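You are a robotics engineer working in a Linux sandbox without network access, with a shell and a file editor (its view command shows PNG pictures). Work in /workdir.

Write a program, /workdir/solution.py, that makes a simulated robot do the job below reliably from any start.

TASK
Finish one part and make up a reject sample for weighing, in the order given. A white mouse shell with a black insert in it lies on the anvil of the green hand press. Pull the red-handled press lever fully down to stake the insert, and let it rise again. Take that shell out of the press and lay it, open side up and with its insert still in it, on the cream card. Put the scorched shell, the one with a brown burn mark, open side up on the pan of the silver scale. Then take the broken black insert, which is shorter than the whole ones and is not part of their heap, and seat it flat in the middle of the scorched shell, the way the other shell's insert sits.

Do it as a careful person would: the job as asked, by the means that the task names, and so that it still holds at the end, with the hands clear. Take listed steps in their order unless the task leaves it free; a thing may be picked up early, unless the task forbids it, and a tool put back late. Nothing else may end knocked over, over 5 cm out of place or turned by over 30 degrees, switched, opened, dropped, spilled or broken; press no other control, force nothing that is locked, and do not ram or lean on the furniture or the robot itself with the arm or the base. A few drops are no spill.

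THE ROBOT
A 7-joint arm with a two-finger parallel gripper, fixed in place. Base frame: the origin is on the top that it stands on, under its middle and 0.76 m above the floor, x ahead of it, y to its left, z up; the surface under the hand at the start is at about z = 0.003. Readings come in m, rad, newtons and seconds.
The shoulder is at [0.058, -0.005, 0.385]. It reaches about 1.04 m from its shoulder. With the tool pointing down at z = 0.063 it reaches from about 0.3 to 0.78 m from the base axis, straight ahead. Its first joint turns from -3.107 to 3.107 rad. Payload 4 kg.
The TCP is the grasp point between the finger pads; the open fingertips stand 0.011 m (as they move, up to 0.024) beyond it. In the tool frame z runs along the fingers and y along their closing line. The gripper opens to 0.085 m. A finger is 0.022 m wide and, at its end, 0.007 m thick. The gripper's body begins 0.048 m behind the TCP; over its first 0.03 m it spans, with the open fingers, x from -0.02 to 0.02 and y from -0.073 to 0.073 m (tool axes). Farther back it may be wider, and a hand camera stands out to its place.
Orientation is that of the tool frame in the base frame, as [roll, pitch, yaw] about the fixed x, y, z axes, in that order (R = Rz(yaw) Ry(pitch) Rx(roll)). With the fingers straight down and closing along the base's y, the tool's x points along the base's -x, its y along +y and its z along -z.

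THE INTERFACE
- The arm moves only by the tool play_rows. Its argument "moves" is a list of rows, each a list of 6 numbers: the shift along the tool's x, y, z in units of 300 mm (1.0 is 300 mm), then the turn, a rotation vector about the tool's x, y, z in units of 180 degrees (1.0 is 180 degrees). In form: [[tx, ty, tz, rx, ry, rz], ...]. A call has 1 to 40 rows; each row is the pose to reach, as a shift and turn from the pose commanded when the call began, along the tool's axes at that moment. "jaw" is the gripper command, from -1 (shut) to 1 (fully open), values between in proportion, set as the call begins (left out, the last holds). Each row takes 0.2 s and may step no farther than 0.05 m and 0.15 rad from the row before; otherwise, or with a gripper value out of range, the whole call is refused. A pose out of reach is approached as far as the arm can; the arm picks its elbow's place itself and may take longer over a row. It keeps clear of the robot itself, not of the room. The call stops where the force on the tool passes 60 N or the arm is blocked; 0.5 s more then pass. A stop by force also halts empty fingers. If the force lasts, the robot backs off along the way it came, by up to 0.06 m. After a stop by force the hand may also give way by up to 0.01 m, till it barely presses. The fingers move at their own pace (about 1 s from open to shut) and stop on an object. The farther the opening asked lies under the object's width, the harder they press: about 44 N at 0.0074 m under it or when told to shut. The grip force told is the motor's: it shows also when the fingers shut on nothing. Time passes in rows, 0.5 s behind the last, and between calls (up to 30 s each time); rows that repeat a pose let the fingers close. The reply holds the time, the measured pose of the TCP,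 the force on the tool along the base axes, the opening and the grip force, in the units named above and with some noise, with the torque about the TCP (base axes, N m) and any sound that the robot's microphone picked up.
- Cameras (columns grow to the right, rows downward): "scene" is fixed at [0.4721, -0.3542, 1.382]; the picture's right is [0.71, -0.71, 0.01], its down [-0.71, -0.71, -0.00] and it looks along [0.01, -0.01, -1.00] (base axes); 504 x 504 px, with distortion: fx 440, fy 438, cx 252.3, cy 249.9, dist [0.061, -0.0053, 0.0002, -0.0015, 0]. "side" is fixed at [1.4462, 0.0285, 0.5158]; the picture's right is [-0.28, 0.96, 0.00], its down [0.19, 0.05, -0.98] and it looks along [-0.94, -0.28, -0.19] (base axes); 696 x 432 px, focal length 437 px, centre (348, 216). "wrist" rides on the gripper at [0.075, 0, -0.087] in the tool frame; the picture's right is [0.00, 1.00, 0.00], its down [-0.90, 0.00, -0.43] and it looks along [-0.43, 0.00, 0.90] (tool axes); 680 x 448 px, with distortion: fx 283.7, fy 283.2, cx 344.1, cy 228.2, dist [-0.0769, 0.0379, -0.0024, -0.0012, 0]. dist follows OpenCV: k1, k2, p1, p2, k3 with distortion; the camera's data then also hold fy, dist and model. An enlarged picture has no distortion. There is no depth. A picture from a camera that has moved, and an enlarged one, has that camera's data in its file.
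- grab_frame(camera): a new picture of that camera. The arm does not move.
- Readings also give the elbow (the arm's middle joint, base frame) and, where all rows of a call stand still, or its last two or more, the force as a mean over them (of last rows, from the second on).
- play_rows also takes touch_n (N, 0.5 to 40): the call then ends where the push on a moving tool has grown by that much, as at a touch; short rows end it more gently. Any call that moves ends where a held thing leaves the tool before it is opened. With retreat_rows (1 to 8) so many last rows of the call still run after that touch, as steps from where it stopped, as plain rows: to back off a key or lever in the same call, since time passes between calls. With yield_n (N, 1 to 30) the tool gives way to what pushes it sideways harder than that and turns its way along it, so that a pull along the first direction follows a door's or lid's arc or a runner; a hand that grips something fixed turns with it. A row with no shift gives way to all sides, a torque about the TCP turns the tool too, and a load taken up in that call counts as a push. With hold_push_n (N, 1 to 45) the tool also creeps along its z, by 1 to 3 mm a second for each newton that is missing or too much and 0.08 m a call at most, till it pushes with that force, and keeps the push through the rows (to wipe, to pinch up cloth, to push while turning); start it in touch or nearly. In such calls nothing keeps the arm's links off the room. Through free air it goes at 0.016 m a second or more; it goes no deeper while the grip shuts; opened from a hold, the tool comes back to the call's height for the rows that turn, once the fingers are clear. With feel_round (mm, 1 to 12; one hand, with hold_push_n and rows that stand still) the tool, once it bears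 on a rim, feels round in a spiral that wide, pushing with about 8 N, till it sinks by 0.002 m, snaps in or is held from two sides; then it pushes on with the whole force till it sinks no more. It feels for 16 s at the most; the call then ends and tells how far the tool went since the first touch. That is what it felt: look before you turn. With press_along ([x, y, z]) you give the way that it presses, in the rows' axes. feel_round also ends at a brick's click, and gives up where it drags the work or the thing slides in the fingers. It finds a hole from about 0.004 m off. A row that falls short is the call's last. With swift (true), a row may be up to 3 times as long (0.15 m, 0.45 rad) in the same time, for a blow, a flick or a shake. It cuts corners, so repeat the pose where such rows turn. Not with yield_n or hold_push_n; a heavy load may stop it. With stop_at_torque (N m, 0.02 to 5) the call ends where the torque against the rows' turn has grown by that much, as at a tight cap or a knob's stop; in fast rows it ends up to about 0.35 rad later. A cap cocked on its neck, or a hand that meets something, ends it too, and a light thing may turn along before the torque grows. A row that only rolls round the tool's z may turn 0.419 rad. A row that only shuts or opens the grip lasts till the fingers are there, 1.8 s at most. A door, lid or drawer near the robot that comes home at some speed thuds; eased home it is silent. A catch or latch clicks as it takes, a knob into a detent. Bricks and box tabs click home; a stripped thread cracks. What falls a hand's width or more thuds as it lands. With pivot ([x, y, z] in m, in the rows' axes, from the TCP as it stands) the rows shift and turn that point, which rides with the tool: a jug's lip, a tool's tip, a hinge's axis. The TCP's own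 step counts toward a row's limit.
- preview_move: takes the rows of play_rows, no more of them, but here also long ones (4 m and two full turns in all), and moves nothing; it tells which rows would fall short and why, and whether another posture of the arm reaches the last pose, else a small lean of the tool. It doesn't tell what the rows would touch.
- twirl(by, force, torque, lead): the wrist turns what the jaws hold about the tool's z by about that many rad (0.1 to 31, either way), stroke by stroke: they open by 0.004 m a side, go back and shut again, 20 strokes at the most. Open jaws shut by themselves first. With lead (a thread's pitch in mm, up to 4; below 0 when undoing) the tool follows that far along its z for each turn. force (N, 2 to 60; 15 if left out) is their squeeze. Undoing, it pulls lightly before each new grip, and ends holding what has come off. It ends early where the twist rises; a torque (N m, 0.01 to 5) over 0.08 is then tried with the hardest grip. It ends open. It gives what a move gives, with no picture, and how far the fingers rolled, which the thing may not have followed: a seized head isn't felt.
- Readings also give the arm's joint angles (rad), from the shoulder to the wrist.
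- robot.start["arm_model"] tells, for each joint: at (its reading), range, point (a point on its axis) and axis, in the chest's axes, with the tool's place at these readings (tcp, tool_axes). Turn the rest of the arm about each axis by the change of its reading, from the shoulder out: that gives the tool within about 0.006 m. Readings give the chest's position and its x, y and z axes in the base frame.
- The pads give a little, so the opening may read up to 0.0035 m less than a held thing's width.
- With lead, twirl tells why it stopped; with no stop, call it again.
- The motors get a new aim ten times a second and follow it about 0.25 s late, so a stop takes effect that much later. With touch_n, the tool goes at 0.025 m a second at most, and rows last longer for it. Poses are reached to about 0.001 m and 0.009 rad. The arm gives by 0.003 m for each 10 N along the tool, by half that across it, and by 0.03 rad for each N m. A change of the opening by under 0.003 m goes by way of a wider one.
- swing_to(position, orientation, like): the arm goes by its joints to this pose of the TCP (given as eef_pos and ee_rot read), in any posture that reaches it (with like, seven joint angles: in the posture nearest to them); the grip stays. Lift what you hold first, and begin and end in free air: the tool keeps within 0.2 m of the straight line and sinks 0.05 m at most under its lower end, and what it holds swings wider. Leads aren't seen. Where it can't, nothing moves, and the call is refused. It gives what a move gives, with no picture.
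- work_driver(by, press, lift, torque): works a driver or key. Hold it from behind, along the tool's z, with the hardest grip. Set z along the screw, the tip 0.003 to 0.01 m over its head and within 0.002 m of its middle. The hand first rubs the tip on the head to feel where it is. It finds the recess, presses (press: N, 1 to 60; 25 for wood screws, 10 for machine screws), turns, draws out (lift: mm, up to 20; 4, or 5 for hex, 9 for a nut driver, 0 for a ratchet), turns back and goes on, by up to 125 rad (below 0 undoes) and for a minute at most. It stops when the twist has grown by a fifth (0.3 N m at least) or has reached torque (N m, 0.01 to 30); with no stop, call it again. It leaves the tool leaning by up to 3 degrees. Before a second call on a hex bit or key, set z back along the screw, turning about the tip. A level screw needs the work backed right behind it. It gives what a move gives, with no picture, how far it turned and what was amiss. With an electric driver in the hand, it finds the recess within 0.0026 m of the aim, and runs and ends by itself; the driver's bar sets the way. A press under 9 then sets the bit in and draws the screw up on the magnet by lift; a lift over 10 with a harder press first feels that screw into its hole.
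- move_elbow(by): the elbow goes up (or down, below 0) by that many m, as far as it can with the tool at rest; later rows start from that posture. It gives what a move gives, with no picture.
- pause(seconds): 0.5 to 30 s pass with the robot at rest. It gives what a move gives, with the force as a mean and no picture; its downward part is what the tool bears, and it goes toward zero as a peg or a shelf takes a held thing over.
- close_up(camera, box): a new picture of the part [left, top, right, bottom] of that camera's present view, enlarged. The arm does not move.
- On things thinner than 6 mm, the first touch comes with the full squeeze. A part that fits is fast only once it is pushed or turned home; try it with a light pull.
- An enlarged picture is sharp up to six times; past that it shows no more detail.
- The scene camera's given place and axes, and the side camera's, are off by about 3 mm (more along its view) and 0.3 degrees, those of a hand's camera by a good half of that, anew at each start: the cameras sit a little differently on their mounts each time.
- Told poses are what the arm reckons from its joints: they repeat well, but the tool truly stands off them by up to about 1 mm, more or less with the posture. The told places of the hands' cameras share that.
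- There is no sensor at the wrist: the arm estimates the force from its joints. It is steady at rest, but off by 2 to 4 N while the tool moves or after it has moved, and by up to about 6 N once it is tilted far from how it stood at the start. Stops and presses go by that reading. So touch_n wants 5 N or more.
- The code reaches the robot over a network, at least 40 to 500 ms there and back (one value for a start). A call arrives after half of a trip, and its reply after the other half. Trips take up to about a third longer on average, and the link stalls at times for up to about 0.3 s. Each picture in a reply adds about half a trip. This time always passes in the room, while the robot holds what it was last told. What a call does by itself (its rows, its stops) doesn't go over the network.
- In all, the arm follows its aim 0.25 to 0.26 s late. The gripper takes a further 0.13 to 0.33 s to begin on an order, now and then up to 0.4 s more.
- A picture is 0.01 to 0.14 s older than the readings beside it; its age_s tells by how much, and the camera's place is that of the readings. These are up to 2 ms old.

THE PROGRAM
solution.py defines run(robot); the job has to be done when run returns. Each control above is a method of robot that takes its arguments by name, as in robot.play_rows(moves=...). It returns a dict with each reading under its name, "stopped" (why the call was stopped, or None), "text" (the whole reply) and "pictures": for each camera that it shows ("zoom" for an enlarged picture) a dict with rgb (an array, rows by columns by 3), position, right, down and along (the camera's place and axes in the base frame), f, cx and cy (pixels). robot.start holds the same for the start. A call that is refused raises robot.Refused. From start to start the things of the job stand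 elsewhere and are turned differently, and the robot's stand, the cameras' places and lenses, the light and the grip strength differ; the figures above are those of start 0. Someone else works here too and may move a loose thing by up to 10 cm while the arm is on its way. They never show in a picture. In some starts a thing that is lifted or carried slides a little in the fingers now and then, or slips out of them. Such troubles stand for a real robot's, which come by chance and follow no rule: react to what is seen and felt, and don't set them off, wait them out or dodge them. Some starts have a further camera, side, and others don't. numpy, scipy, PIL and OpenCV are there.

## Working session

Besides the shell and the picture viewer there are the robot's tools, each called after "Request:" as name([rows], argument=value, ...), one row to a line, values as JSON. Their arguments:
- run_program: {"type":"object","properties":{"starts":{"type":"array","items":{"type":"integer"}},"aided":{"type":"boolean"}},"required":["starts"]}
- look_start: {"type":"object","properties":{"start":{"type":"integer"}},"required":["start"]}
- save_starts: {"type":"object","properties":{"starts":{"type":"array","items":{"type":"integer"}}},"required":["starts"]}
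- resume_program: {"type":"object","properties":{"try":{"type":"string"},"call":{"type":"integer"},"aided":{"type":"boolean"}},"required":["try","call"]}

Start 0 reads:
time_s: 0.0
eef_pos: [0.2795, -0.2521, 0.5684]
ee_rot: [-3.141, 0.0, -3.141]
force: [0.0, 0.0, 0.0]
ft_torque: [0.0, 0.0, 0.0]
opening: 0.0853
grip_force: 0.1
joint angles: [-0.447, 0.061, 0.456, 1.281, -0.028, 1.805, -2.246]
elbow: [0.0829, -0.0181, 0.8049]
chest position: [-0.0001, -0.0, 0.3849]
chest axes: [[1.0, 0.0004, 0.0], [-0.0004, 1.0, 0.0], [0.0, 0.0, 1.0]]
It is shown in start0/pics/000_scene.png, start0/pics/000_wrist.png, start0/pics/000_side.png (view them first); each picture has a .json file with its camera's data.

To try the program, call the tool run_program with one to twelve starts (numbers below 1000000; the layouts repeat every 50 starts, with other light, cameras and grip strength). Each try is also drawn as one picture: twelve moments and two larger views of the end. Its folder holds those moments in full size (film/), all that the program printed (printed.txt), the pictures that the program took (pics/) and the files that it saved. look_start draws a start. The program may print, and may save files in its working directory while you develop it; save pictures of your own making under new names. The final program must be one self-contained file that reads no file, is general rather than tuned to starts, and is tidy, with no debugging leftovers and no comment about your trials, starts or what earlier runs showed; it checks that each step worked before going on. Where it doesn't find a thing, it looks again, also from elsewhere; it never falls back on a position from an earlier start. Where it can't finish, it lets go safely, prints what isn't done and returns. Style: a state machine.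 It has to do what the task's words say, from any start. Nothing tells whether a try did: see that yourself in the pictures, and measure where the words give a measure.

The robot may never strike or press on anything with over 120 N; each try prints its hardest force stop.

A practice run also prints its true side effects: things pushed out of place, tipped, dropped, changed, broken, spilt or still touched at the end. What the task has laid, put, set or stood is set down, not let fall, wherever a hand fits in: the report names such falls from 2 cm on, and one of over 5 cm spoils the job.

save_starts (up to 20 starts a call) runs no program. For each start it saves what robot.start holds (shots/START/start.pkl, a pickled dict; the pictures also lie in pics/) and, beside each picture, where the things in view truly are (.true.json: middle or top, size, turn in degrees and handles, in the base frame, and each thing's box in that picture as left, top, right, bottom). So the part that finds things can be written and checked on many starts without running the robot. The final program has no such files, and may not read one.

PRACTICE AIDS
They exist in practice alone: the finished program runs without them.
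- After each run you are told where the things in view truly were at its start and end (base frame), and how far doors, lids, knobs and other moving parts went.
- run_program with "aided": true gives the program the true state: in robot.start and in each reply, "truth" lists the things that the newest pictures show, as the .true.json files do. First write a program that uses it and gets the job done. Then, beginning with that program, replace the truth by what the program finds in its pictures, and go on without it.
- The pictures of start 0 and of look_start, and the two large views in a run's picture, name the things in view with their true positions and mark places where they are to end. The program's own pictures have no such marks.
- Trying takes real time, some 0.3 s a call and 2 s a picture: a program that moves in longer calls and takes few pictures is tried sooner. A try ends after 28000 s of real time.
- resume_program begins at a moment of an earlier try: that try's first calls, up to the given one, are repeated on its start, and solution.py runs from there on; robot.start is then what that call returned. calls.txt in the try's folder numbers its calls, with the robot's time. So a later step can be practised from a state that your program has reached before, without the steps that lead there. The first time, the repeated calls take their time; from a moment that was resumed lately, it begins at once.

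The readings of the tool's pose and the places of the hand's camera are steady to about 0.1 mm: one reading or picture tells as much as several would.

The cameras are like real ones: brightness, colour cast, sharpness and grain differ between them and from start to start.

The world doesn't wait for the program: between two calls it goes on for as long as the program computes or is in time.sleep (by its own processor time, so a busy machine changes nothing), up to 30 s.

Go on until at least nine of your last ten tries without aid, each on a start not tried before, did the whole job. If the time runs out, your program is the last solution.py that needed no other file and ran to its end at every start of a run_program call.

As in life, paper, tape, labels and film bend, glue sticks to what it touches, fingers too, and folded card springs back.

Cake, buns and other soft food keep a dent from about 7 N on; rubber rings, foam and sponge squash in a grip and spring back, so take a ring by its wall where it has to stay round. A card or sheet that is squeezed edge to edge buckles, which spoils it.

```bash
cd /workdir; ls -laR . | head -50; for f in start0/pics/*.json; do echo $f; cat $f; echo; done; nproc; free -g; python3 -c "import cv2, scipy, numpy; print(cv2.__version__, scipy.__version__, numpy.__version__)"; pip list 2>/dev/null
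```

```text
.:
total 16
drwxr-xr-x  4 agent agent 4096 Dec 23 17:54 .
drwxr-xr-x 22 root  root  4096 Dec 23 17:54 ..
drwxr-xr-x  2 agent agent 4096 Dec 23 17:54 pics
drwxr-xr-x  3 agent agent 4096 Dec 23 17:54 start0

./pics:
total 8
drwxr-xr-x 2 agent agent 4096 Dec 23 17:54 .
drwxr-xr-x 4 agent agent 4096 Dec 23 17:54 ..

./start0:
total 12
drwxr-xr-x 3 agent agent 4096 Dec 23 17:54 .
drwxr-xr-x 4 agent agent 4096 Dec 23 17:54 ..
drwxr-xr-x 2 agent agent 4096 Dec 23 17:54 pics

./start0/pics:
total 1228
drwxr-xr-x 2 agent agent   4096 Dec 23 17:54 .
drwxr-xr-x 3 agent agent   4096 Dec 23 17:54 ..
-rw-r--r-- 1 agent agent    278 Jan  1  1970 000_scene.json
-rw-r--r-- 1 agent agent 355732 Jan  1  1970 000_scene.png
-rw-r--r-- 1 agent agent    198 Jan  1  1970 000_side.json
-rw-r--r-- 1 agent agent 408004 Jan  1  1970 000_side.png
-rw-r--r-- 1 agent agent    277 Jan  1  1970 000_wrist.json
-rw-r--r-- 1 agent agent 467831 Jan  1  1970 000_wrist.png
start0/pics/000_scene.json
{"position": [0.4721, -0.3542, 1.382], "right": [0.7073, -0.7067, 0.0147], "down": [-0.7068, -0.7074, -0.0005], "along": [0.0108, -0.01, -0.9999], "f": 440.0, "cx": 252.3, "cy": 249.9, "fy": 438.0, "dist": [0.061, -0.0053, 0.0002, -0.0015, 0], "model": "radial", "age_s": 0.059}
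start0/pics/000_side.json
{"position": [1.4462, 0.0285, 0.5158], "right": [-0.2831, 0.9591, 0.0], "down": [0.1858, 0.0549, -0.9811], "along": [-0.9409, -0.2778, -0.1938], "f": 437.0, "cx": 348.0, "cy": 216.0, "age_s": 0.082}
start0/pics/000_wrist.json
{"position": [0.2037, -0.2528, 0.6559], "right": [0.0002, 1.0, -0.0009], "down": [0.9024, 0.0002, 0.4309], "along": [0.4309, -0.0009, -0.9024], "f": 283.7, "cx": 344.1, "cy": 228.2, "fy": 283.2, "dist": [-0.0769, 0.0379, -0.0024, -0.0012, 0], "model": "radial", "age_s": 0.045}
2
               total        used        free      shared  buff/cache   available
Mem:               3           0           3           0           0           3
Swap:              0           0           0
4.12.0 1.16.1 2.3.5
```

View /workdir/start0/pics/000_scene.png

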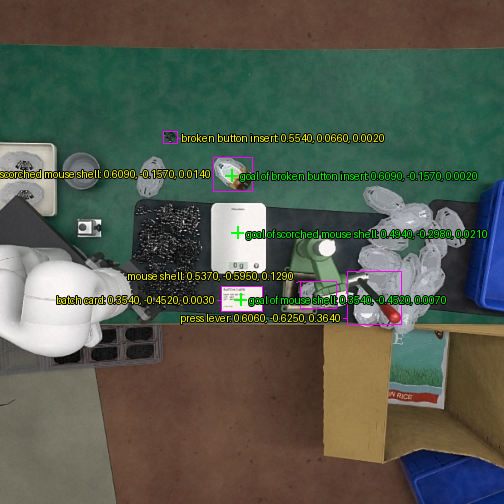

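View /workdir/start0/pics/000_wrist.png

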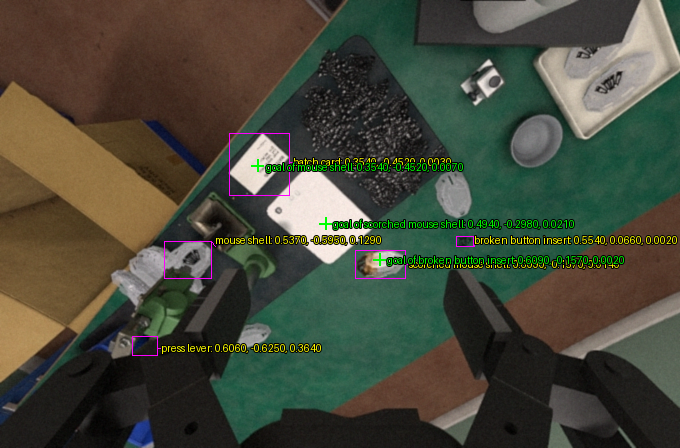

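View /workdir/start0/pics/000_side.png

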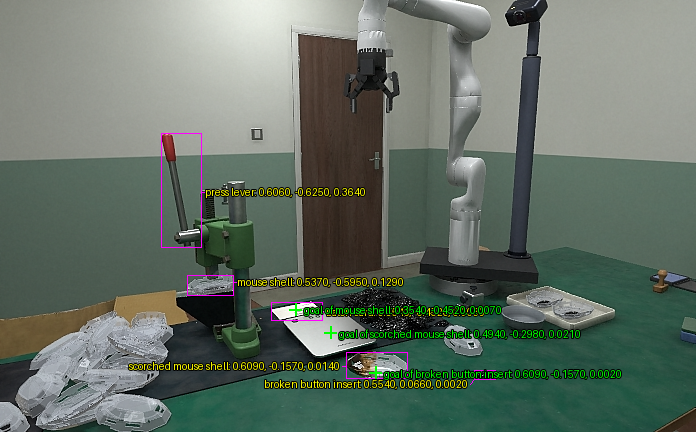

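Request:
save_starts(starts=[0,1,2,3,4,5,6,7,8,9,10,11,12,13,14,15,16,17,18,19])

```text
shots/0: start.pkl, pics/000_scene.true.json, pics/000_wrist.true.json, pics/000_side.true.json
shots/1: start.pkl, pics/000_scene.true.json, pics/000_wrist.true.json, pics/000_side.true.json
shots/2: start.pkl, pics/000_scene.true.json, pics/000_wrist.true.json, pics/000_side.true.json
shots/3: start.pkl, pics/000_scene.true.json, pics/000_wrist.true.json, pics/000_side.true.json
shots/4: start.pkl, pics/000_scene.true.json, pics/000_wrist.true.json, pics/000_side.true.json
shots/5: start.pkl, pics/000_scene.true.json, pics/000_wrist.true.json, pics/000_side.true.json
shots/6: start.pkl, pics/000_scene.true.json, pics/000_wrist.true.json, pics/000_side.true.json
shots/7: start.pkl, pics/000_scene.true.json, pics/000_wrist.true.json, pics/000_side.true.json
shots/8: start.pkl, pics/000_scene.true.json, pics/000_wrist.true.json, pics/000_side.true.json
shots/9: start.pkl, pics/000_scene.true.json, pics/000_wrist.true.json, pics/000_side.true.json
shots/10: start.pkl, pics/000_scene.true.json, pics/000_wrist.true.json, pics/000_side.true.json
shots/11: start.pkl, pics/000_scene.true.json, pics/000_wrist.true.json, pics/000_side.true.json
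shots/12: start.pkl, pics/000_scene.true.json, pics/000_wrist.true.json, pics/000_side.true.json
shots/13: start.pkl, pics/000_scene.true.json, pics/000_wrist.true.json, pics/000_side.true.json
shots/14: start.pkl, pics/000_scene.true.json, pics/000_wrist.true.json, pics/000_side.true.json
shots/15: start.pkl, pics/000_scene.true.json, pics/000_wrist.true.json, pics/000_side.true.json
shots/16: start.pkl, pics/000_scene.true.json, pics/000_wrist.true.json, pics/000_side.true.json
shots/17: start.pkl, pics/000_scene.true.json, pics/000_wrist.true.json, pics/000_side.true.json
shots/18: start.pkl, pics/000_scene.true.json, pics/000_wrist.true.json, pics/000_side.true.json
shots/19: start.pkl, pics/000_scene.true.json, pics/000_wrist.true.json, pics/000_side.true.json
```

```bash
cd /workdir; ls -R shots/0; for c in scene wrist side; do cat shots/0/pics/000_$c.true.json; echo; done; python3 -c "
import pickle
s=pickle.load(open('shots/0/start.pkl','rb'))
for k,v in s.items():
    if k=='pictures':
        for c,p in v.items(): print(c,{a:(b if a!='rgb' else b.shape) for a,b in p.items()})
    else: print(k,v)
"
```

```text
shots/0:
pics
start.pkl

shots/0/pics:
000_scene.json
000_scene.png
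000_scene.true.json
000_side.json
000_side.png
000_side.true.json
000_wrist.json
000_wrist.png
000_wrist.true.json
{"time_s": 0.0, "things": [{"name": "press lever", "centre": [0.606, -0.625, 0.364], "handles": [[0.591, -0.653, 0.472]], "moves": "turns", "axis": [0.86, -0.51, 0.0], "pivot": [0.621, -0.604, 0.275], "now": -0.0, "shut_open": [0.0, 110.0], "box": [347, 271, 401, 324]}, {"name": "mouse shell", "centre": [0.537, -0.595, 0.129], "size": [0.128, 0.08, 0.028], "yaw": -49.0, "tilt": 0, "foot_top_z": [0.115, 0.143], "box": [300, 281, 336, 308]}, {"name": "batch card", "centre": [0.354, -0.452, 0.003], "size": [0.127, 0.076, 0.0], "yaw": -45.0, "tilt": 0, "foot_top_z": [0.003, 0.004], "box": [221, 286, 262, 311]}, {"name": "scorched mouse shell", "centre": [0.609, -0.157, 0.014], "size": [0.128, 0.08, 0.028], "yaw": -81.0, "tilt": 0, "foot_top_z": [0.0, 0.028], "box": [213, 157, 252, 191]}, {"name": "bench scale pan", "top": [0.494, -0.298, 0.021], "size": [0.146, 0.14], "yaw": -45.0}, {"name": "broken button insert", "centre": [0.554, 0.066, 0.002], "size": [0.042, 0.028, 0.004], "yaw": -88.0, "tilt": 0, "foot_top_z": [0.0, 0.004], "box": [163, 131, 177, 143]}, {"name": "mouse shell seat", "top": [0.609, -0.157, 0.002], "size": [0.062, 0.033], "yaw": -81.0}]}
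{"time_s": 0.0, "things": [{"name": "press lever", "centre": [0.606, -0.625, 0.364], "handles": [[0.591, -0.653, 0.472]], "moves": "turns", "axis": [0.86, -0.51, 0.0], "pivot": [0.621, -0.604, 0.275], "now": -0.0, "shut_open": [0.0, 110.0], "box": [132, 336, 157, 355]}, {"name": "mouse shell", "centre": [0.537, -0.595, 0.129], "size": [0.128, 0.08, 0.028], "yaw": -49.0, "tilt": 0, "foot_top_z": [0.115, 0.143], "box": [164, 241, 211, 278]}, {"name": "batch card", "centre": [0.354, -0.452, 0.003], "size": [0.127, 0.076, 0.0], "yaw": -45.0, "tilt": 0, "foot_top_z": [0.003, 0.004], "box": [229, 133, 289, 195]}, {"name": "scorched mouse shell", "centre": [0.609, -0.157, 0.014], "size": [0.128, 0.08, 0.028], "yaw": -81.0, "tilt": 0, "foot_top_z": [0.0, 0.028], "box": [355, 250, 405, 278]}, {"name": "bench scale pan", "top": [0.494, -0.298, 0.021], "size": [0.146, 0.14], "yaw": -45.0}, {"name": "broken button insert", "centre": [0.554, 0.066, 0.002], "size": [0.042, 0.028, 0.004], "yaw": -88.0, "tilt": 0, "foot_top_z": [0.0, 0.004], "box": [456, 236, 473, 246]}, {"name": "mouse shell seat", "top": [0.609, -0.157, 0.002], "size": [0.062, 0.033], "yaw": -81.0}]}
{"time_s": 0.0, "things": [{"name": "press lever", "centre": [0.606, -0.625, 0.364], "handles": [[0.591, -0.653, 0.472]], "moves": "turns", "axis": [0.86, -0.51, 0.0], "pivot": [0.621, -0.604, 0.275], "now": -0.0, "shut_open": [0.0, 110.0], "box": [161, 133, 201, 247]}, {"name": "mouse shell", "centre": [0.537, -0.595, 0.129], "size": [0.128, 0.08, 0.028], "yaw": -49.0, "tilt": 0, "foot_top_z": [0.115, 0.143], "box": [187, 275, 233, 295]}, {"name": "batch card", "centre": [0.354, -0.452, 0.003], "size": [0.127, 0.076, 0.0], "yaw": -45.0, "tilt": 0, "foot_top_z": [0.003, 0.004], "box": [271, 302, 322, 320]}, {"name": "scorched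 mouse shell", "centre": [0.609, -0.157, 0.014], "size": [0.128, 0.08, 0.028], "yaw": -81.0, "tilt": 0, "foot_top_z": [0.0, 0.028], "box": [346, 352, 407, 378]}, {"name": "bench scale pan", "top": [0.494, -0.298, 0.021], "size": [0.146, 0.14], "yaw": -45.0}, {"name": "broken button insert", "centre": [0.554, 0.066, 0.002], "size": [0.042, 0.028, 0.004], "yaw": -88.0, "tilt": 0, "foot_top_z": [0.0, 0.004], "box": [474, 370, 495, 379]}, {"name": "mouse shell seat", "top": [0.609, -0.157, 0.002], "size": [0.062, 0.033], "yaw": -81.0}]}
stopped None
text time_s: 0.0
eef_pos: [0.2795, -0.2521, 0.5684]
ee_rot: [-3.141, 0.0, -3.141]
force: [0.0, 0.0, 0.0]
ft_torque: [0.0, 0.0, 0.0]
opening: 0.0853
grip_force: 0.1
joint angles: [-0.447, 0.061, 0.456, 1.281, -0.028, 1.805, -2.246]
elbow: [0.0829, -0.0181, 0.8049]
chest position: [-0.0001, -0.0, 0.3849]
chest axes: [[1.0, 0.0004, 0.0], [-0.0004, 1.0, 0.0], [0.0, 0.0, 1.0]]
time_s 0.0
eef_pos [0.2795, -0.2521, 0.5684]
ee_rot [-3.141, 0.0, -3.141]
force [0.0, 0.0, 0.0]
ft_torque [0.0, 0.0, 0.0]
opening 0.0853
grip_force 0.1
joint angles [-0.447, 0.061, 0.456, 1.281, -0.028, 1.805, -2.246]
elbow [0.0829, -0.0181, 0.8049]
chest position [-0.0001, -0.0, 0.3849]
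chest axes [[1.0, 0.0004, 0.0], [-0.0004, 1.0, 0.0], [0.0, 0.0, 1.0]]
scene {'position': array([ 0.4721, -0.3542,  1.382 ]), 'right': array([ 0.7073, -0.7067,  0.0147]), 'down': array([-7.068e-01, -7.074e-01, -5.000e-04]), 'along': array([ 0.0108, -0.01  , -0.9999]), 'f': 440.0, 'cx': 252.3, 'cy': 249.9, 'fy': 438.0, 'dist': array([ 0.061 , -0.0053,  0.0002, -0.0015,  0.    ]), 'model': 'radial', 'age_s': 0.059, 'rgb': (504, 504, 3)}
wrist {'position': array([ 0.2037, -0.2528,  0.6559]), 'right': array([ 2.e-04,  1.e+00, -9.e-04]), 'down': array([9.024e-01, 2.000e-04, 4.309e-01]), 'along': array([ 4.309e-01, -9.000e-04, -9.024e-01]), 'f': 283.7, 'cx': 344.1, 'cy': 228.2, 'fy': 283.2, 'dist': array([-0.0769,  0.0379, -0.0024, -0.0012,  0.    ]), 'model': 'radial', 'age_s': 0.045, 'rgb': (448, 680, 3)}
side {'position': array([1.4462, 0.0285, 0.5158]), 'right': array([-0.2831,  0.9591,  0.    ]), 'down': array([ 0.1858,  0.0549, -0.9811]), 'along': array([-0.9409, -0.2778, -0.1938]), 'f': 437.0, 'cx': 348.0, 'cy': 216.0, 'age_s': 0.082, 'rgb': (432, 696, 3)}
arm_model {'at': [-0.4468, 0.06056, 0.45571, 1.28125, -0.0274, 1.80554, -2.24606], 'range': [[-3.05433, 3.05433], [-2.19911, 2.19911], [-3.05433, 3.05433], [0.03491, 2.53073], [-3.05433, 3.05433], [-2.04204, 2.04204], [-3.05433, 3.05433]], 'point': [[0.06, 0.0, -0.1283], [0.0577, -0.0048, 0.0], [0.0664, -0.0161, 0.21], [0.0829, -0.0176, 0.4199], [0.2146, -0.1719, 0.4682], [0.2791, -0.2522, 0.4929], [0.2793, -0.2521, 0.3254]], 'axis': [[0.0, 0.0, 1.0], [0.4321, 0.9018, 0.0], [-0.0545, 0.0261, -0.9982], [0.7842, 0.6199, -0.0266], [-0.608, 0.759, -0.2329], [0.7805, 0.6251, 0.0], [-0.0002, 0.0002, 1.0]], 'slides': [False, False, False, False, False, False, False], 'tcp': [0.2793, -0.2522, 0.1834], 'tool_axes': [[-1.0, -0.0001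, -0.0002], [-0.0001, 1.0, -0.0002], [0.0002, -0.0002, -1.0]]}
```

Request:
save_starts(starts=[20,21,22,23,24,25,26,27,28,29,30,31,32,33,34,35,36,37,38,39])

```text
shots/20: start.pkl, pics/000_scene.true.json, pics/000_wrist.true.json, pics/000_side.true.json
shots/21: start.pkl, pics/000_scene.true.json, pics/000_wrist.true.json, pics/000_side.true.json
shots/22: start.pkl, pics/000_scene.true.json, pics/000_wrist.true.json, pics/000_side.true.json
shots/23: start.pkl, pics/000_scene.true.json, pics/000_wrist.true.json, pics/000_side.true.json
shots/24: start.pkl, pics/000_scene.true.json, pics/000_wrist.true.json, pics/000_side.true.json
shots/25: start.pkl, pics/000_scene.true.json, pics/000_wrist.true.json, pics/000_side.true.json
shots/26: start.pkl, pics/000_scene.true.json, pics/000_wrist.true.json, pics/000_side.true.json
shots/27: start.pkl, pics/000_scene.true.json, pics/000_wrist.true.json, pics/000_side.true.json
shots/28: start.pkl, pics/000_scene.true.json, pics/000_wrist.true.json, pics/000_side.true.json
shots/29: start.pkl, pics/000_scene.true.json, pics/000_wrist.true.json, pics/000_side.true.json
shots/30: start.pkl, pics/000_scene.true.json, pics/000_wrist.true.json, pics/000_side.true.json
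shots/31: start.pkl, pics/000_scene.true.json, pics/000_wrist.true.json, pics/000_side.true.json
shots/32: start.pkl, pics/000_scene.true.json, pics/000_wrist.true.json, pics/000_side.true.json
shots/33: start.pkl, pics/000_scene.true.json, pics/000_wrist.true.json, pics/000_side.true.json
shots/34: start.pkl, pics/000_scene.true.json, pics/000_wrist.true.json, pics/000_side.true.json
shots/35: start.pkl, pics/000_scene.true.json, pics/000_wrist.true.json, pics/000_side.true.json
shots/36: start.pkl, pics/000_scene.true.json, pics/000_wrist.true.json, pics/000_side.true.json
shots/37: start.pkl, pics/000_scene.true.json, pics/000_wrist.true.json, pics/000_side.true.json
shots/38: start.pkl, pics/000_scene.true.json, pics/000_wrist.true.json, pics/000_side.true.json
shots/39: start.pkl, pics/000_scene.true.json, pics/000_wrist.true.json, pics/000_side.true.json
```

```bash
cd /workdir; cat > dump.py <<'E'
import json,pickle,glob,sys,numpy as np,os
for i in sorted(int(d) for d in os.listdir('shots')):
    s=pickle.load(open(f'shots/{i}/start.pkl','rb'))
    T={}
    for f in glob.glob(f'shots/{i}/pics/*.true.json'):
        for t in json.load(open(f))['things']: T[t['name']]=t
    print(i,list(s['pictures']),s['eef_pos'],s['ee_rot'],s['chest position'], s['pictures']['scene']['position'], s['pictures']['scene']['rgb'].shape, s['pictures']['wrist']['rgb'].shape, s['pictures']['wrist']['f'])
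    for n,t in T.items():
        print('    ',n,{k:v for k,v in t.items() if k not in('name','box','moves')})
E
python3 dump.py | head -170
```

```text
0 ['scene', 'wrist', 'side'] [0.2795, -0.2521, 0.5684] [-3.141, 0.0, -3.141] [-0.0001, -0.0, 0.3849] [ 0.4721 -0.3542  1.382 ] (504, 504, 3) (448, 680, 3) 283.7
     press lever {'centre': [0.606, -0.625, 0.364], 'handles': [[0.591, -0.653, 0.472]], 'axis': [0.86, -0.51, 0.0], 'pivot': [0.621, -0.604, 0.275], 'now': -0.0, 'shut_open': [0.0, 110.0]}
     mouse shell {'centre': [0.537, -0.595, 0.129], 'size': [0.128, 0.08, 0.028], 'yaw': -49.0, 'tilt': 0, 'foot_top_z': [0.115, 0.143]}
     batch card {'centre': [0.354, -0.452, 0.003], 'size': [0.127, 0.076, 0.0], 'yaw': -45.0, 'tilt': 0, 'foot_top_z': [0.003, 0.004]}
     scorched mouse shell {'centre': [0.609, -0.157, 0.014], 'size': [0.128, 0.08, 0.028], 'yaw': -81.0, 'tilt': 0, 'foot_top_z': [0.0, 0.028]}
     bench scale pan {'top': [0.494, -0.298, 0.021], 'size': [0.146, 0.14], 'yaw': -45.0}
     broken button insert {'centre': [0.554, 0.066, 0.002], 'size': [0.042, 0.028, 0.004], 'yaw': -88.0, 'tilt': 0, 'foot_top_z': [0.0, 0.004]}
     mouse shell seat {'top': [0.609, -0.157, 0.002], 'size': [0.062, 0.033], 'yaw': -81.0}
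1 ['scene', 'wrist', 'side'] [0.3693, 0.0724, 0.5683] [-3.141, 0.0, -3.141] [0.0, 0.0001, 0.3849] [ 0.5516 -0.3181  1.3541] (504, 504, 3) (448, 680, 3) 283.7
     press lever {'centre': [0.606, -0.625, 0.364], 'handles': [[0.591, -0.653, 0.472]], 'axis': [0.86, -0.51, 0.0], 'pivot': [0.621, -0.604, 0.275], 'now': -0.0, 'shut_open': [0.0, 110.0]}
     mouse shell {'centre': [0.537, -0.595, 0.129], 'size': [0.128, 0.08, 0.028], 'yaw': -49.0, 'tilt': 0, 'foot_top_z': [0.115, 0.143]}
     batch card {'centre': [0.354, -0.452, 0.003], 'size': [0.127, 0.076, 0.0], 'yaw': -45.0, 'tilt': 0, 'foot_top_z': [0.003, 0.004]}
     scorched mouse shell {'centre': [0.619, -0.157, 0.014], 'size': [0.128, 0.08, 0.028], 'yaw': 170.0, 'tilt': 0, 'foot_top_z': [0.0, 0.028]}
     bench scale pan {'top': [0.494, -0.298, 0.021], 'size': [0.146, 0.14], 'yaw': -45.0}
     broken button insert {'centre': [0.581, -0.012, 0.002], 'size': [0.042, 0.028, 0.004], 'yaw': 77.0, 'tilt': 0, 'foot_top_z': [0.0, 0.004]}
     mouse shell seat {'top': [0.619, -0.157, 0.002], 'size': [0.062, 0.033], 'yaw': 170.0}
2 ['scene', 'wrist', 'side'] [0.3661, -0.0871, 0.5684] [3.141, 0.0, 3.141] [-0.0, -0.0001, 0.3846] [ 0.7213 -0.3153  1.3237] (504, 504, 3) (448, 680, 3) 283.7
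     press lever {'centre': [0.606, -0.625, 0.364], 'handles': [[0.591, -0.653, 0.472]], 'axis': [0.86, -0.51, 0.0], 'pivot': [0.621, -0.604, 0.275], 'now': -0.0, 'shut_open': [0.0, 110.0]}
     mouse shell {'centre': [0.537, -0.595, 0.129], 'size': [0.128, 0.08, 0.028], 'yaw': -49.0, 'tilt': 0, 'foot_top_z': [0.115, 0.143]}
     batch card {'centre': [0.354, -0.452, 0.003], 'size': [0.127, 0.076, 0.0], 'yaw': -45.0, 'tilt': 0, 'foot_top_z': [0.003, 0.004]}
     scorched mouse shell {'centre': [0.612, -0.132, 0.014], 'size': [0.128, 0.08, 0.028], 'yaw': -63.0, 'tilt': 0, 'foot_top_z': [0.0, 0.028]}
     bench scale pan {'top': [0.494, -0.298, 0.021], 'size': [0.146, 0.14], 'yaw': -45.0}
     broken button insert {'centre': [0.48, -0.092, 0.002], 'size': [0.042, 0.028, 0.004], 'yaw': 130.0, 'tilt': 0, 'foot_top_z': [0.0, 0.004]}
     mouse shell seat {'top': [0.612, -0.132, 0.002], 'size': [0.062, 0.033], 'yaw': -63.0}
3 ['scene', 'wrist', 'side'] [0.331, -0.1791, 0.5681] [-3.142, 0.0, 3.14] [0.0001, 0.0002, 0.3848] [ 0.7896 -0.3011  1.3092] (504, 504, 3) (448, 680, 3) 283.7
     press lever {'centre': [0.642, -0.661, 0.364], 'handles': [[0.627, -0.688, 0.472]], 'axis': [0.86, -0.51, 0.0], 'pivot': [0.656, -0.64, 0.275], 'now': -0.0, 'shut_open': [0.0, 110.0]}
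     mouse shell {'centre': [0.572, -0.63, 0.129], 'size': [0.128, 0.08, 0.028], 'yaw': -49.0, 'tilt': 0, 'foot_top_z': [0.115, 0.143]}
     batch card {'centre': [0.389, -0.488, 0.003], 'size': [0.127, 0.076, 0.0], 'yaw': -45.0, 'tilt': 0, 'foot_top_z': [0.003, 0.004]}
     scorched mouse shell {'centre': [0.658, -0.244, 0.014], 'size': [0.128, 0.08, 0.028], 'yaw': 143.0, 'tilt': 0, 'foot_top_z': [0.0, 0.028]}
     bench scale pan {'top': [0.529, -0.334, 0.021], 'size': [0.146, 0.14], 'yaw': -45.0}
     broken button insert {'centre': [0.624, -0.072, 0.002], 'size': [0.042, 0.028, 0.004], 'yaw': -60.0, 'tilt': 0, 'foot_top_z': [0.0, 0.004]}
     mouse shell seat {'top': [0.658, -0.244, 0.002], 'size': [0.062, 0.033], 'yaw': 143.0}
4 ['scene', 'wrist', 'side'] [0.3642, -0.0969, 0.5684] [-3.14, 0.002, -3.139] [-0.0001, -0.0, 0.3849] [ 0.6221 -0.2701  1.3356] (504, 504, 3) (448, 680, 3) 283.7
     press lever {'centre': [0.571, -0.59, 0.364], 'handles': [[0.556, -0.618, 0.472]], 'axis': [0.86, -0.52, 0.0], 'pivot': [0.585, -0.569, 0.275], 'now': -0.0, 'shut_open': [0.0, 110.0]}
     mouse shell {'centre': [0.501, -0.56, 0.129], 'size': [0.128, 0.08, 0.028], 'yaw': -49.0, 'tilt': 0, 'foot_top_z': [0.115, 0.143]}
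     batch card {'centre': [0.302, -0.4, 0.003], 'size': [0.127, 0.076, 0.0], 'yaw': 141.0, 'tilt': 0, 'foot_top_z': [0.003, 0.004]}
     scorched mouse shell {'centre': [0.572, -0.107, 0.014], 'size': [0.128, 0.08, 0.028], 'yaw': -109.0, 'tilt': 0, 'foot_top_z': [0.0, 0.028]}
     bench scale pan {'top': [0.458, -0.263, 0.021], 'size': [0.146, 0.14], 'yaw': -45.0}
     broken button insert {'centre': [0.52, 0.009, 0.002], 'size': [0.042, 0.028, 0.004], 'yaw': -162.0, 'tilt': 0, 'foot_top_z': [0.0, 0.004]}
     mouse shell seat {'top': [0.572, -0.107, 0.002], 'size': [0.062, 0.033], 'yaw': -109.0}
5 ['scene', 'wrist', 'side'] [0.291, -0.2374, 0.5683] [3.142, 0.0, -3.138] [-0.0, -0.0002, 0.3849] [ 0.5612 -0.3218  1.3246] (504, 504, 3) (448, 680, 3) 283.7
     press lever {'centre': [0.571, -0.59, 0.364], 'handles': [[0.556, -0.617, 0.472]], 'axis': [0.86, -0.51, 0.0], 'pivot': [0.585, -0.569, 0.275], 'now': -0.0, 'shut_open': [0.0, 110.0]}
     mouse shell {'centre': [0.501, -0.559, 0.129], 'size': [0.128, 0.08, 0.028], 'yaw': -49.0, 'tilt': 0, 'foot_top_z': [0.115, 0.143]}
     batch card {'centre': [0.318, -0.417, 0.003], 'size': [0.127, 0.076, 0.0], 'yaw': -45.0, 'tilt': 0, 'foot_top_z': [0.003, 0.004]}
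     scorched mouse shell {'centre': [0.594, -0.141, 0.014], 'size': [0.128, 0.08, 0.028], 'yaw': -45.0, 'tilt': 0, 'foot_top_z': [0.0, 0.028]}
     bench scale pan {'top': [0.458, -0.263, 0.021], 'size': [0.146, 0.14], 'yaw': -45.0}
     broken button insert {'centre': [0.528, -0.043, 0.002], 'size': [0.042, 0.028, 0.004], 'yaw': 20.0, 'tilt': 0, 'foot_top_z': [0.0, 0.004]}
     mouse shell seat {'top': [0.594, -0.141, 0.002], 'size': [0.062, 0.033], 'yaw': -45.0}
6 ['scene', 'wrist', 'side'] [0.3255, -0.1886, 0.5679] [-3.141, -0.002, 3.14] [0.0, 0.0001, 0.3848] [ 0.3614 -0.41    1.3879] (504, 504, 3) (448, 680, 3) 283.7
     press lever {'centre': [0.606, -0.625, 0.364], 'handles': [[0.591, -0.653, 0.472]], 'axis': [0.86, -0.51, 0.0], 'pivot': [0.621, -0.604, 0.275], 'now': -0.0, 'shut_open': [0.0, 110.0]}
     mouse shell {'centre': [0.537, -0.595, 0.129], 'size': [0.128, 0.08, 0.028], 'yaw': -49.0, 'tilt': 0, 'foot_top_z': [0.115, 0.143]}
     batch card {'centre': [0.354, -0.452, 0.003], 'size': [0.127, 0.076, 0.0], 'yaw': -45.0, 'tilt': 0, 'foot_top_z': [0.003, 0.004]}
     scorched mouse shell {'centre': [0.602, -0.088, 0.014], 'size': [0.128, 0.08, 0.028], 'yaw': -18.0, 'tilt': 0, 'foot_top_z': [0.0, 0.028]}
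     bench scale pan {'top': [0.494, -0.298, 0.021], 'size': [0.146, 0.14], 'yaw': -45.0}
     broken button insert {'centre': [0.491, 0.105, 0.002], 'size': [0.042, 0.028, 0.004], 'yaw': -43.0, 'tilt': 0, 'foot_top_z': [0.0, 0.004]}
     mouse shell seat {'top': [0.602, -0.088, 0.002], 'size': [0.062, 0.033], 'yaw': -18.0}
7 ['scene', 'wrist', 'side'] [0.3186, -0.1992, 0.6057] [3.141, 0.0, 3.142] [0.0, 0.0, 0.3848] [ 0.7503 -0.0704  1.278 ] (504, 504, 3) (448, 680, 3) 283.7
     press lever {'centre': [0.606, -0.625, 0.364], 'handles': [[0.591, -0.653, 0.472]], 'axis': [0.86, -0.51, 0.0], 'pivot': [0.621, -0.604, 0.275], 'now': -0.0, 'shut_open': [0.0, 110.0]}
     mouse shell {'centre': [0.537, -0.595, 0.129], 'size': [0.128, 0.08, 0.028], 'yaw': -49.0, 'tilt': 0, 'foot_top_z': [0.115, 0.143]}
     batch card {'centre': [0.354, -0.452, 0.003], 'size': [0.127, 0.076, 0.0], 'yaw': -45.0, 'tilt': 0, 'foot_top_z': [0.003, 0.004]}
     scorched mouse shell {'centre': [0.603, -0.162, 0.014], 'size': [0.128, 0.08, 0.028], 'yaw': 158.0, 'tilt': 0, 'foot_top_z': [0.0, 0.028]}
     bench scale pan {'top': [0.494, -0.298, 0.021], 'size': [0.146, 0.14], 'yaw': -45.0}
     broken button insert {'centre': [0.516, -0.081, 0.002], 'size': [0.042, 0.028, 0.004], 'yaw': 147.0, 'tilt': 0, 'foot_top_z': [0.0, 0.004]}
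     mouse shell seat {'top': [0.603, -0.162, 0.002], 'size': [0.062, 0.033], 'yaw': 158.0}
8 ['scene', 'wrist', 'side'] [0.3392, -0.1641, 0.5685] [-3.14, 0.003, 3.14] [0.0, -0.0002, 0.385] [ 0.6223 -0.3356  1.3334] (504, 504, 3) (448, 680, 3) 283.7
     press lever {'centre': [0.642, -0.661, 0.364], 'handles': [[0.627, -0.688, 0.472]], 'axis': [0.86, -0.51, 0.0], 'pivot': [0.656, -0.64, 0.275], 'now': -0.0, 'shut_open': [0.0, 110.0]}
     mouse shell {'centre': [0.572, -0.63, 0.129], 'size': [0.128, 0.08, 0.028], 'yaw': -49.0, 'tilt': 0, 'foot_top_z': [0.115, 0.143]}
     batch card {'centre': [0.389, -0.488, 0.003], 'size': [0.127, 0.076, 0.0], 'yaw': -45.0, 'tilt': 0, 'foot_top_z': [0.003, 0.004]}
     scorched mouse shell {'centre': [0.665, -0.212, 0.014], 'size': [0.128, 0.08, 0.028], 'yaw': -45.0, 'tilt': 0, 'foot_top_z': [0.0, 0.028]}
     bench scale pan {'top': [0.529, -0.334, 0.021], 'size': [0.146, 0.14], 'yaw': -45.0}
     broken button insert {'centre': [0.561, -0.13, 0.002], 'size': [0.042, 0.028, 0.004], 'yaw': 86.0, 'tilt': 0, 'foot_top_z': [0.0, 0.004]}
     mouse shell seat {'top': [0.665, -0.212, 0.002], 'size': [0.062, 0.033], 'yaw': -45.0}
9 ['scene', 'wrist', 'side'] [0.0788, -0.3675, 0.5678] [-3.142, 0.0, -3.138] [0.0, 0.0, 0.3848] [ 0.5885 -0.2243  1.3094] (504, 504, 3) (448, 680, 3) 283.7
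     press lever {'centre': [0.642, -0.661, 0.364], 'handles': [[0.627, -0.688, 0.472]], 'axis': [0.86, -0.51, 0.0], 'pivot': [0.656, -0.64, 0.275], 'now': -0.0, 'shut_open': [0.0, 110.0]}
     mouse shell {'centre': [0.572, -0.63, 0.129], 'size': [0.128, 0.08, 0.028], 'yaw': -49.0, 'tilt': 0, 'foot_top_z': [0.115, 0.143]}
     batch card {'centre': [0.389, -0.488, 0.003], 'size': [0.127, 0.076, 0.0], 'yaw': -45.0, 'tilt': 0, 'foot_top_z': [0.003, 0.004]}
     scorched mouse shell {'centre': [0.609, -0.193, 0.014], 'size': [0.128, 0.08, 0.028], 'yaw': -43.0, 'tilt': 0, 'foot_top_z': [0.0, 0.028]}
     bench scale pan {'top': [0.529, -0.334, 0.021], 'size': [0.146, 0.14], 'yaw': -45.0}
     broken button insert {'centre': [0.637, -0.107, 0.002], 'size': [0.042, 0.028, 0.004], 'yaw': -99.0, 'tilt': 0, 'foot_top_z': [0.0, 0.004]}
     mouse shell seat {'top': [0.609, -0.193, 0.002], 'size': [0.062, 0.033], 'yaw': -43.0}
10 ['scene', 'wrist', 'side'] [0.2832, -0.2475, 0.5684] [-3.14, 0.0, -3.141] [-0.0001, -0.0, 0.3847] [ 0.6581 -0.1715  1.3363] (504, 504, 3) (448, 680, 3) 283.7
     press lever {'centre': [0.606, -0.626, 0.364], 'handles': [[0.591, -0.653, 0.472]], 'axis': [0.86, -0.52, 0.0], 'pivot': [0.62, -0.605, 0.275], 'now': -0.0, 'shut_open': [0.0, 110.0]}
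     mouse shell {'centre': [0.536, -0.595, 0.129], 'size': [0.128, 0.08, 0.028], 'yaw': -49.0, 'tilt': 0, 'foot_top_z': [0.115, 0.143]}
     batch card {'centre': [0.354, -0.453, 0.003], 'size': [0.127, 0.076, 0.0], 'yaw': -45.0, 'tilt': 0, 'foot_top_z': [0.003, 0.004]}
     scorched mouse shell {'centre': [0.58, -0.099, 0.014], 'size': [0.128, 0.08, 0.028], 'yaw': -131.0, 'tilt': 0, 'foot_top_z': [0.0, 0.028]}
     bench scale pan {'top': [0.494, -0.298, 0.021], 'size': [0.146, 0.14], 'yaw': -45.0}
     broken button insert {'centre': [0.498, -0.066, 0.002], 'size': [0.042, 0.028, 0.004], 'yaw': -141.0, 'tilt': 0, 'foot_top_z': [0.0, 0.004]}
     mouse shell seat {'top': [0.58, -0.099, 0.002], 'size': [0.062, 0.033], 'yaw': -131.0}
11 ['scene', 'wrist', 'side'] [0.3252, 0.189, 0.608] [-3.142, 0.0, 3.141] [-0.0001, -0.0001, 0.3848] [0.6982 0.4714 1.2976] (504, 504, 3) (448, 680, 3) 283.7
     press lever {'centre': [0.697, 0.677, 0.364], 'handles': [[0.724, 0.662, 0.472]], 'axis': [0.52, 0.86, 0.0], 'pivot': [0.675, 0.691, 0.275], 'now': -0.0, 'shut_open': [0.0, 110.0]}
     mouse shell {'centre': [0.666, 0.607, 0.129], 'size': [0.128, 0.08, 0.028], 'yaw': 41.0, 'tilt': 0, 'foot_top_z': [0.115, 0.143]}
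     batch card {'centre': [0.511, 0.423, 0.003], 'size': [0.127, 0.076, 0.0], 'yaw': 56.0, 'tilt': 0, 'foot_top_z': [0.003, 0.004]}
     scorched mouse shell {'centre': [0.222, 0.682, 0.014], 'size': [0.128, 0.08, 0.028], 'yaw': -81.0, 'tilt': 0, 'foot_top_z': [0.0, 0.028]}
     bench scale pan {'top': [0.369, 0.564, 0.021], 'size': [0.146, 0.14], 'yaw': 45.0}
     broken button insert {'centre': [0.148, 0.552, 0.002], 'size': [0.042, 0.028, 0.004], 'yaw': 6.0, 'tilt': 0, 'foot_top_z': [0.0, 0.004]}
     mouse shell seat {'top': [0.222, 0.682, 0.002], 'size': [0.062, 0.033], 'yaw': -81.0}
12 ['scene', 'wrist', 'side'] [0.2091, -0.3127, 0.5682] [-3.141, 0.0, -3.14] [-0.0002, 0.0, 0.3849] [ 0.6173 -0.0359  1.3591] (504, 504, 3) (448, 680, 3) 283.7
     press lever {'centre': [0.642, -0.661, 0.364], 'handles': [[0.627, -0.688, 0.472]], 'axis': [0.86, -0.51, 0.0], 'pivot': [0.656, -0.64, 0.275], 'now': -0.0, 'shut_open': [0.0, 110.0]}
     mouse shell {'centre': [0.572, -0.63, 0.129], 'size': [0.128, 0.08, 0.028], 'yaw': -49.0, 'tilt': 0, 'foot_top_z': [0.115, 0.143]}
     batch card {'centre': [0.367, -0.453, 0.003], 'size': [0.127, 0.076, 0.0], 'yaw': 132.0, 'tilt': 0, 'foot_top_z': [0.003, 0.004]}
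     scorched mouse shell {'centre': [0.656, -0.235, 0.014], 'size': [0.128, 0.08, 0.028], 'yaw': 144.0, 'tilt': 0, 'foot_top_z': [0.0, 0.028]}
     bench scale pan {'top': [0.529, -0.334, 0.021], 'size': [0.146, 0.14], 'yaw': -45.0}
     broken button insert {'centre': [0.585, 0.038, 0.002], 'size': [0.042, 0.028, 0.004], 'yaw': -127.0, 'tilt': 0, 'foot_top_z': [0.0, 0.004]}
     mouse shell seat {'top': [0.656, -0.235, 0.002], 'size': [0.062, 0.033], 'yaw': 144.0}
13 ['scene', 'wrist', 'side'] [0.2983, -0.229, 0.5982] [-3.141, 0.0, -3.141] [-0.0001, 0.0002, 0.385] [ 0.6326 -0.3493  1.3661] (504, 504, 3) (448, 680, 3) 283.7
     press lever {'centre': [0.606, -0.625, 0.364], 'handles': [[0.591, -0.653, 0.472]], 'axis': [0.86, -0.51, 0.0], 'pivot': [0.621, -0.604, 0.275], 'now': -0.0, 'shut_open': [0.0, 110.0]}
     mouse shell {'centre': [0.537, -0.595, 0.129], 'size': [0.128, 0.08, 0.028], 'yaw': -49.0, 'tilt': 0, 'foot_top_z': [0.115, 0.143]}
     batch card {'centre': [0.354, -0.452, 0.003], 'size': [0.127, 0.076, 0.0], 'yaw': -45.0, 'tilt': 0, 'foot_top_z': [0.003, 0.004]}
     scorched mouse shell {'centre': [0.598, -0.043, 0.014], 'size': [0.128, 0.08, 0.028], 'yaw': -69.0, 'tilt': 0, 'foot_top_z': [0.0, 0.028]}
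     bench scale pan {'top': [0.494, -0.298, 0.021], 'size': [0.146, 0.14], 'yaw': -45.0}
     broken button insert {'centre': [0.538, 0.063, 0.002], 'size': [0.042, 0.028, 0.004], 'yaw': -97.0, 'tilt': 0, 'foot_top_z': [0.0, 0.004]}
     mouse shell seat {'top': [0.598, -0.043, 0.002], 'size': [0.062, 0.033], 'yaw': -69.0}
14 ['scene', 'wrist', 'side'] [0.1337, -0.3514, 0.5678] [-3.141, 0.002, 3.142] [0.0001, 0.0002, 0.3849] [ 0.5201 -0.1233  1.4046] (504, 504, 3) (448, 680, 3) 283.7
     press lever {'centre': [0.571, -0.59, 0.364], 'handles': [[0.556, -0.618, 0.472]], 'axis': [0.86, -0.52, 0.0], 'pivot': [0.585, -0.569, 0.275], 'now': -0.0, 'shut_open': [0.0, 110.0]}
     mouse shell {'centre': [0.501, -0.56, 0.129], 'size': [0.128, 0.08, 0.028], 'yaw': -49.0, 'tilt': 0, 'foot_top_z': [0.115, 0.143]}
     batch card {'centre': [0.324, -0.4, 0.003], 'size': [0.127, 0.076, 0.0], 'yaw': -52.0, 'tilt': 0, 'foot_top_z': [0.003, 0.004]}
     scorched mouse shell {'centre': [0.567, -0.059, 0.014], 'size': [0.128, 0.08, 0.028], 'yaw': 96.0, 'tilt': 0, 'foot_top_z': [0.0, 0.028]}
     bench scale pan {'top': [0.458, -0.263, 0.021], 'size': [0.146, 0.14], 'yaw': -45.0}
     broken button insert {'centre': [0.439, 0.167, 0.002], 'size': [0.042, 0.028, 0.004], 'yaw': -44.0, 'tilt': 0, 'foot_top_z': [0.0, 0.004]}
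     mouse shell seat {'top': [0.567, -0.059, 0.002], 'size': [0.062, 0.033], 'yaw': 96.0}
15 ['scene', 'wrist', 'side'] [0.3757, -0.0252, 0.5682] [-3.141, 0.002, -3.142] [0.0, 0.0, 0.3848] [ 0.7583 -0.2537  1.3155] (504, 504, 3) (448, 680, 3) 283.7
     press lever {'centre': [0.642, -0.661, 0.364], 'handles': [[0.627, -0.688, 0.472]], 'axis': [0.86, -0.51, 0.0], 'pivot': [0.656, -0.64, 0.275], 'now': -0.0, 'shut_open': [0.0, 110.0]}
     mouse shell {'centre': [0.572, -0.63, 0.129], 'size': [0.128, 0.08, 0.028], 'yaw': -49.0, 'tilt': 0, 'foot_top_z': [0.115, 0.143]}
     batch card {'centre': [0.389, -0.488, 0.003], 'size': [0.127, 0.076, 0.0], 'yaw': -45.0, 'tilt': 0, 'foot_top_z': [0.003, 0.004]}
     scorched mouse shell {'centre': [0.625, -0.188, 0.014], 'size': [0.128, 0.08, 0.028], 'yaw': -139.0, 'tilt': 0, 'foot_top_z': [0.0, 0.028]}
     bench scale pan {'top': [0.529, -0.334, 0.021], 'size': [0.146, 0.14], 'yaw': -45.0}
     broken button insert {'centre': [0.586, -0.07, 0.002], 'size': [0.042, 0.028, 0.004], 'yaw': -73.0, 'tilt': 0, 'foot_top_z': [0.0, 0.004]}
     mouse shell seat {'top': [0.625, -0.188, 0.002], 'size': [0.062, 0.033], 'yaw': -139.0}
16 ['scene', 'wrist', 'side'] [0.3576, -0.1177, 0.5681] [3.141, 0.0, 3.142] [-0.0, 0.0001, 0.3848] [ 0.5628 -0.2715  1.3458] (504, 504, 3) (448, 680, 3) 283.7
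     press lever {'centre': [0.606, -0.626, 0.364], 'handles': [[0.591, -0.653, 0.472]], 'axis': [0.86, -0.52, 0.0], 'pivot': [0.62, -0.605, 0.275], 'now': -0.0, 'shut_open': [0.0, 110.0]}
     mouse shell {'centre': [0.536, -0.595, 0.129], 'size': [0.128, 0.08, 0.028], 'yaw': -49.0, 'tilt': 0, 'foot_top_z': [0.115, 0.143]}
     batch card {'centre': [0.33, -0.426, 0.003], 'size': [0.127, 0.076, 0.0], 'yaw': -32.0, 'tilt': 0, 'foot_top_z': [0.003, 0.004]}
     scorched mouse shell {'centre': [0.612, -0.163, 0.014], 'size': [0.128, 0.08, 0.028], 'yaw': 96.0, 'tilt': 0, 'foot_top_z': [0.0, 0.028]}
     bench scale pan {'top': [0.494, -0.298, 0.021], 'size': [0.146, 0.14], 'yaw': -45.0}
     broken button insert {'centre': [0.508, -0.086, 0.002], 'size': [0.042, 0.028, 0.004], 'yaw': 20.0, 'tilt': 0, 'foot_top_z': [0.0, 0.004]}
     mouse shell seat {'top': [0.612, -0.163, 0.002], 'size': [0.062, 0.033], 'yaw': 96.0}
17 ['scene', 'wrist', 'side'] [0.373, -0.0501, 0.5685] [-3.141, 0.001, -3.14] [-0.0, 0.0001, 0.3849] [ 0.502  -0.1199  1.3409] (504, 504, 3) (448, 680, 3) 283.7
     press lever {'centre': [0.606, -0.625, 0.364], 'handles': [[0.591, -0.653, 0.472]], 'axis': [0.86, -0.51, 0.0], 'pivot': [0.621, -0.604, 0.275], 'now': -0.0, 'shut_open': [0.0, 110.0]}
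     mouse shell {'centre': [0.537, -0.595, 0.129], 'size': [0.128, 0.08, 0.028], 'yaw': -49.0, 'tilt': 0, 'foot_top_z': [0.115, 0.143]}
     batch card {'centre': [0.354, -0.452, 0.003], 'size': [0.127, 0.076, 0.0], 'yaw': -45.0, 'tilt': 0, 'foot_top_z': [0.003, 0.004]}
     scorched mouse shell {'centre': [0.622, -0.137, 0.014], 'size': [0.128, 0.08, 0.028], 'yaw': -142.0, 'tilt': 0, 'foot_top_z': [0.0, 0.028]}
     bench scale pan {'top': [0.494, -0.298, 0.021], 'size': [0.146, 0.14], 'yaw': -45.0}
     broken button insert {'centre': [0.528, -0.07, 0.002], 'size': [0.042, 0.028, 0.004], 'yaw': 164.0, 'tilt': 0, 'foot_top_z': [0.0, 0.004]}
     mouse shell seat {'top': [0.622, -0.137, 0.002], 'size': [0.062, 0.033], 'yaw': -142.0}
18 ['scene', 'wrist', 'side'] [0.2481, -0.2825, 0.6023] [3.14, -0.002, -3.14] [0.0001, 0.0, 0.3849] [ 0.521  -0.2068  1.3874] (504, 504, 3) (448, 680, 3) 283.7
     press lever {'centre': [0.606, -0.625, 0.364], 'handles': [[0.591, -0.653, 0.472]], 'axis': [0.86, -0.51, 0.0], 'pivot': [0.621, -0.604, 0.275], 'now': -0.0, 'shut_open': [0.0, 110.0]}
     mouse shell {'centre': [0.537, -0.595, 0.129], 'size': [0.128, 0.08, 0.028], 'yaw': -49.0, 'tilt': 0, 'foot_top_z': [0.115, 0.143]}
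     batch card {'centre': [0.354, -0.452, 0.003], 'size': [0.127, 0.076, 0.0], 'yaw': -45.0, 'tilt': 0, 'foot_top_z': [0.003, 0.004]}
     scorched mouse shell {'centre': [0.578, -0.075, 0.014], 'size': [0.128, 0.08, 0.028], 'yaw': -105.0, 'tilt': 0, 'foot_top_z': [0.0, 0.028]}
     bench scale pan {'top': [0.494, -0.298, 0.021], 'size': [0.146, 0.14], 'yaw': -45.0}
     broken button insert {'centre': [0.545, 0.073, 0.002], 'size': [0.042, 0.028, 0.004], 'yaw': 115.0, 'tilt': 0, 'foot_top_z': [0.0, 0.004]}
     mouse shell seat {'top': [0.578, -0.075, 0.002], 'size': [0.062, 0.033], 'yaw': -105.0}
19 ['scene', 'wrist', 'side'] [0.3764, -0.0065, 0.5682] [3.141, 0.002, -3.142] [-0.0, -0.0001, 0.3849] [ 0.563  -0.2062  1.3393] (504, 504, 3) (448, 680, 3) 283.7
     press lever {'centre': [0.606, -0.626, 0.364], 'handles': [[0.591, -0.653, 0.472]], 'axis': [0.86, -0.52, 0.0], 'pivot': [0.62, -0.605, 0.275], 'now': -0.0, 'shut_open': [0.0, 110.0]}
     mouse shell {'centre': [0.536, -0.595, 0.129], 'size': [0.128, 0.08, 0.028], 'yaw': -49.0, 'tilt': 0, 'foot_top_z': [0.115, 0.143]}
     batch card {'centre': [0.315, -0.428, 0.003], 'size': [0.127, 0.076, 0.0], 'yaw': -46.0, 'tilt': 0, 'foot_top_z': [0.003, 0.004]}
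     scorched mouse shell {'centre': [0.623, -0.203, 0.014], 'size': [0.128, 0.08, 0.028], 'yaw': -43.0, 'tilt': 0, 'foot_top_z': [0.0, 0.028]}
     bench scale pan {'top': [0.494, -0.298, 0.021], 'size': [0.146, 0.14], 'yaw': -45.0}
     broken button insert {'centre': [0.584, -0.046, 0.002], 'size': [0.042, 0.028, 0.004], 'yaw': -170.0, 'tilt': 0, 'foot_top_z': [0.0, 0.004]}
     mouse shell seat {'top': [0.623, -0.203, 0.002], 'size': [0.062, 0.033], 'yaw': -43.0}
20 ['scene', 'wrist', 'side'] [0.35, -0.1371, 0.5679] [3.141, 0.0, -3.142] [0.0, -0.0001, 0.3848] [ 0.4672 -0.5499  1.3092] (504, 504, 3) (448, 680, 3) 283.7
     press lever {'centre': [0.641, -0.661, 0.364], 'handles': [[0.627, -0.688, 0.472]], 'axis': [0.86, -0.52, 0.0], 'pivot': [0.656, -0.64, 0.275], 'now': -0.0, 'shut_open': [0.0, 110.0]}
     mouse shell {'centre': [0.572, -0.63, 0.129], 'size': [0.128, 0.08, 0.028], 'yaw': -49.0, 'tilt': 0, 'foot_top_z': [0.115, 0.143]}
     batch card {'centre': [0.389, -0.488, 0.003], 'size': [0.127, 0.076, 0.0], 'yaw': -45.0, 'tilt': 0, 'foot_top_z': [0.003, 0.004]}
     scorched mouse shell {'centre': [0.665, -0.212, 0.014], 'size': [0.128, 0.08, 0.028], 'yaw': -45.0, 'tilt': 0, 'foot_top_z': [0.0, 0.028]}
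     bench scale pan {'top': [0.529, -0.334, 0.021], 'size': [0.146, 0.14], 'yaw': -45.0}
     broken button insert {'centre': [0.591, -0.142, 0.002], 'size': [0.042, 0.028, 0.004], 'yaw': -57.0, 'tilt': 0, 'foot_top_z': [0.0, 0.004]}
     mouse shell seat {'top': [0.665, -0.212, 0.002], 'size': [0.062, 0.033], 'yaw': -45.0}
21 ['scene', 'wrist', 'side'] [0.329, -0.1826, 0.5684] [-3.14, 0.002, -3.142] [0.0, -0.0001, 0.3848] [0.5574 0.0627 1.3008] (504, 504, 3) (448, 680, 3) 283.7
     press lever {'centre': [0.571, -0.59, 0.364], 'handles': [[0.556, -0.617, 0.472]], 'axis': [0.86, -0.51, 0.0], 'pivot': [0.585, -0.569, 0.275], 'now': -0.0, 'shut_open': [0.0, 110.0]}Traceback (most recent call last):
  File "/workdir/dump.py", line 9, in <module>
    print('    ',n,{k:v for k,v in t.items() if k not in('name','box','moves')})
    ~~~~~^^^^^^^^^^^^^^^^^^^^^^^^^^^^^^^^^^^^^^^^^^^^^^^^^^^^^^^^^^^^^^^^^^^^^^^
BrokenPipeError: [Errno 32] Broken pipe
```

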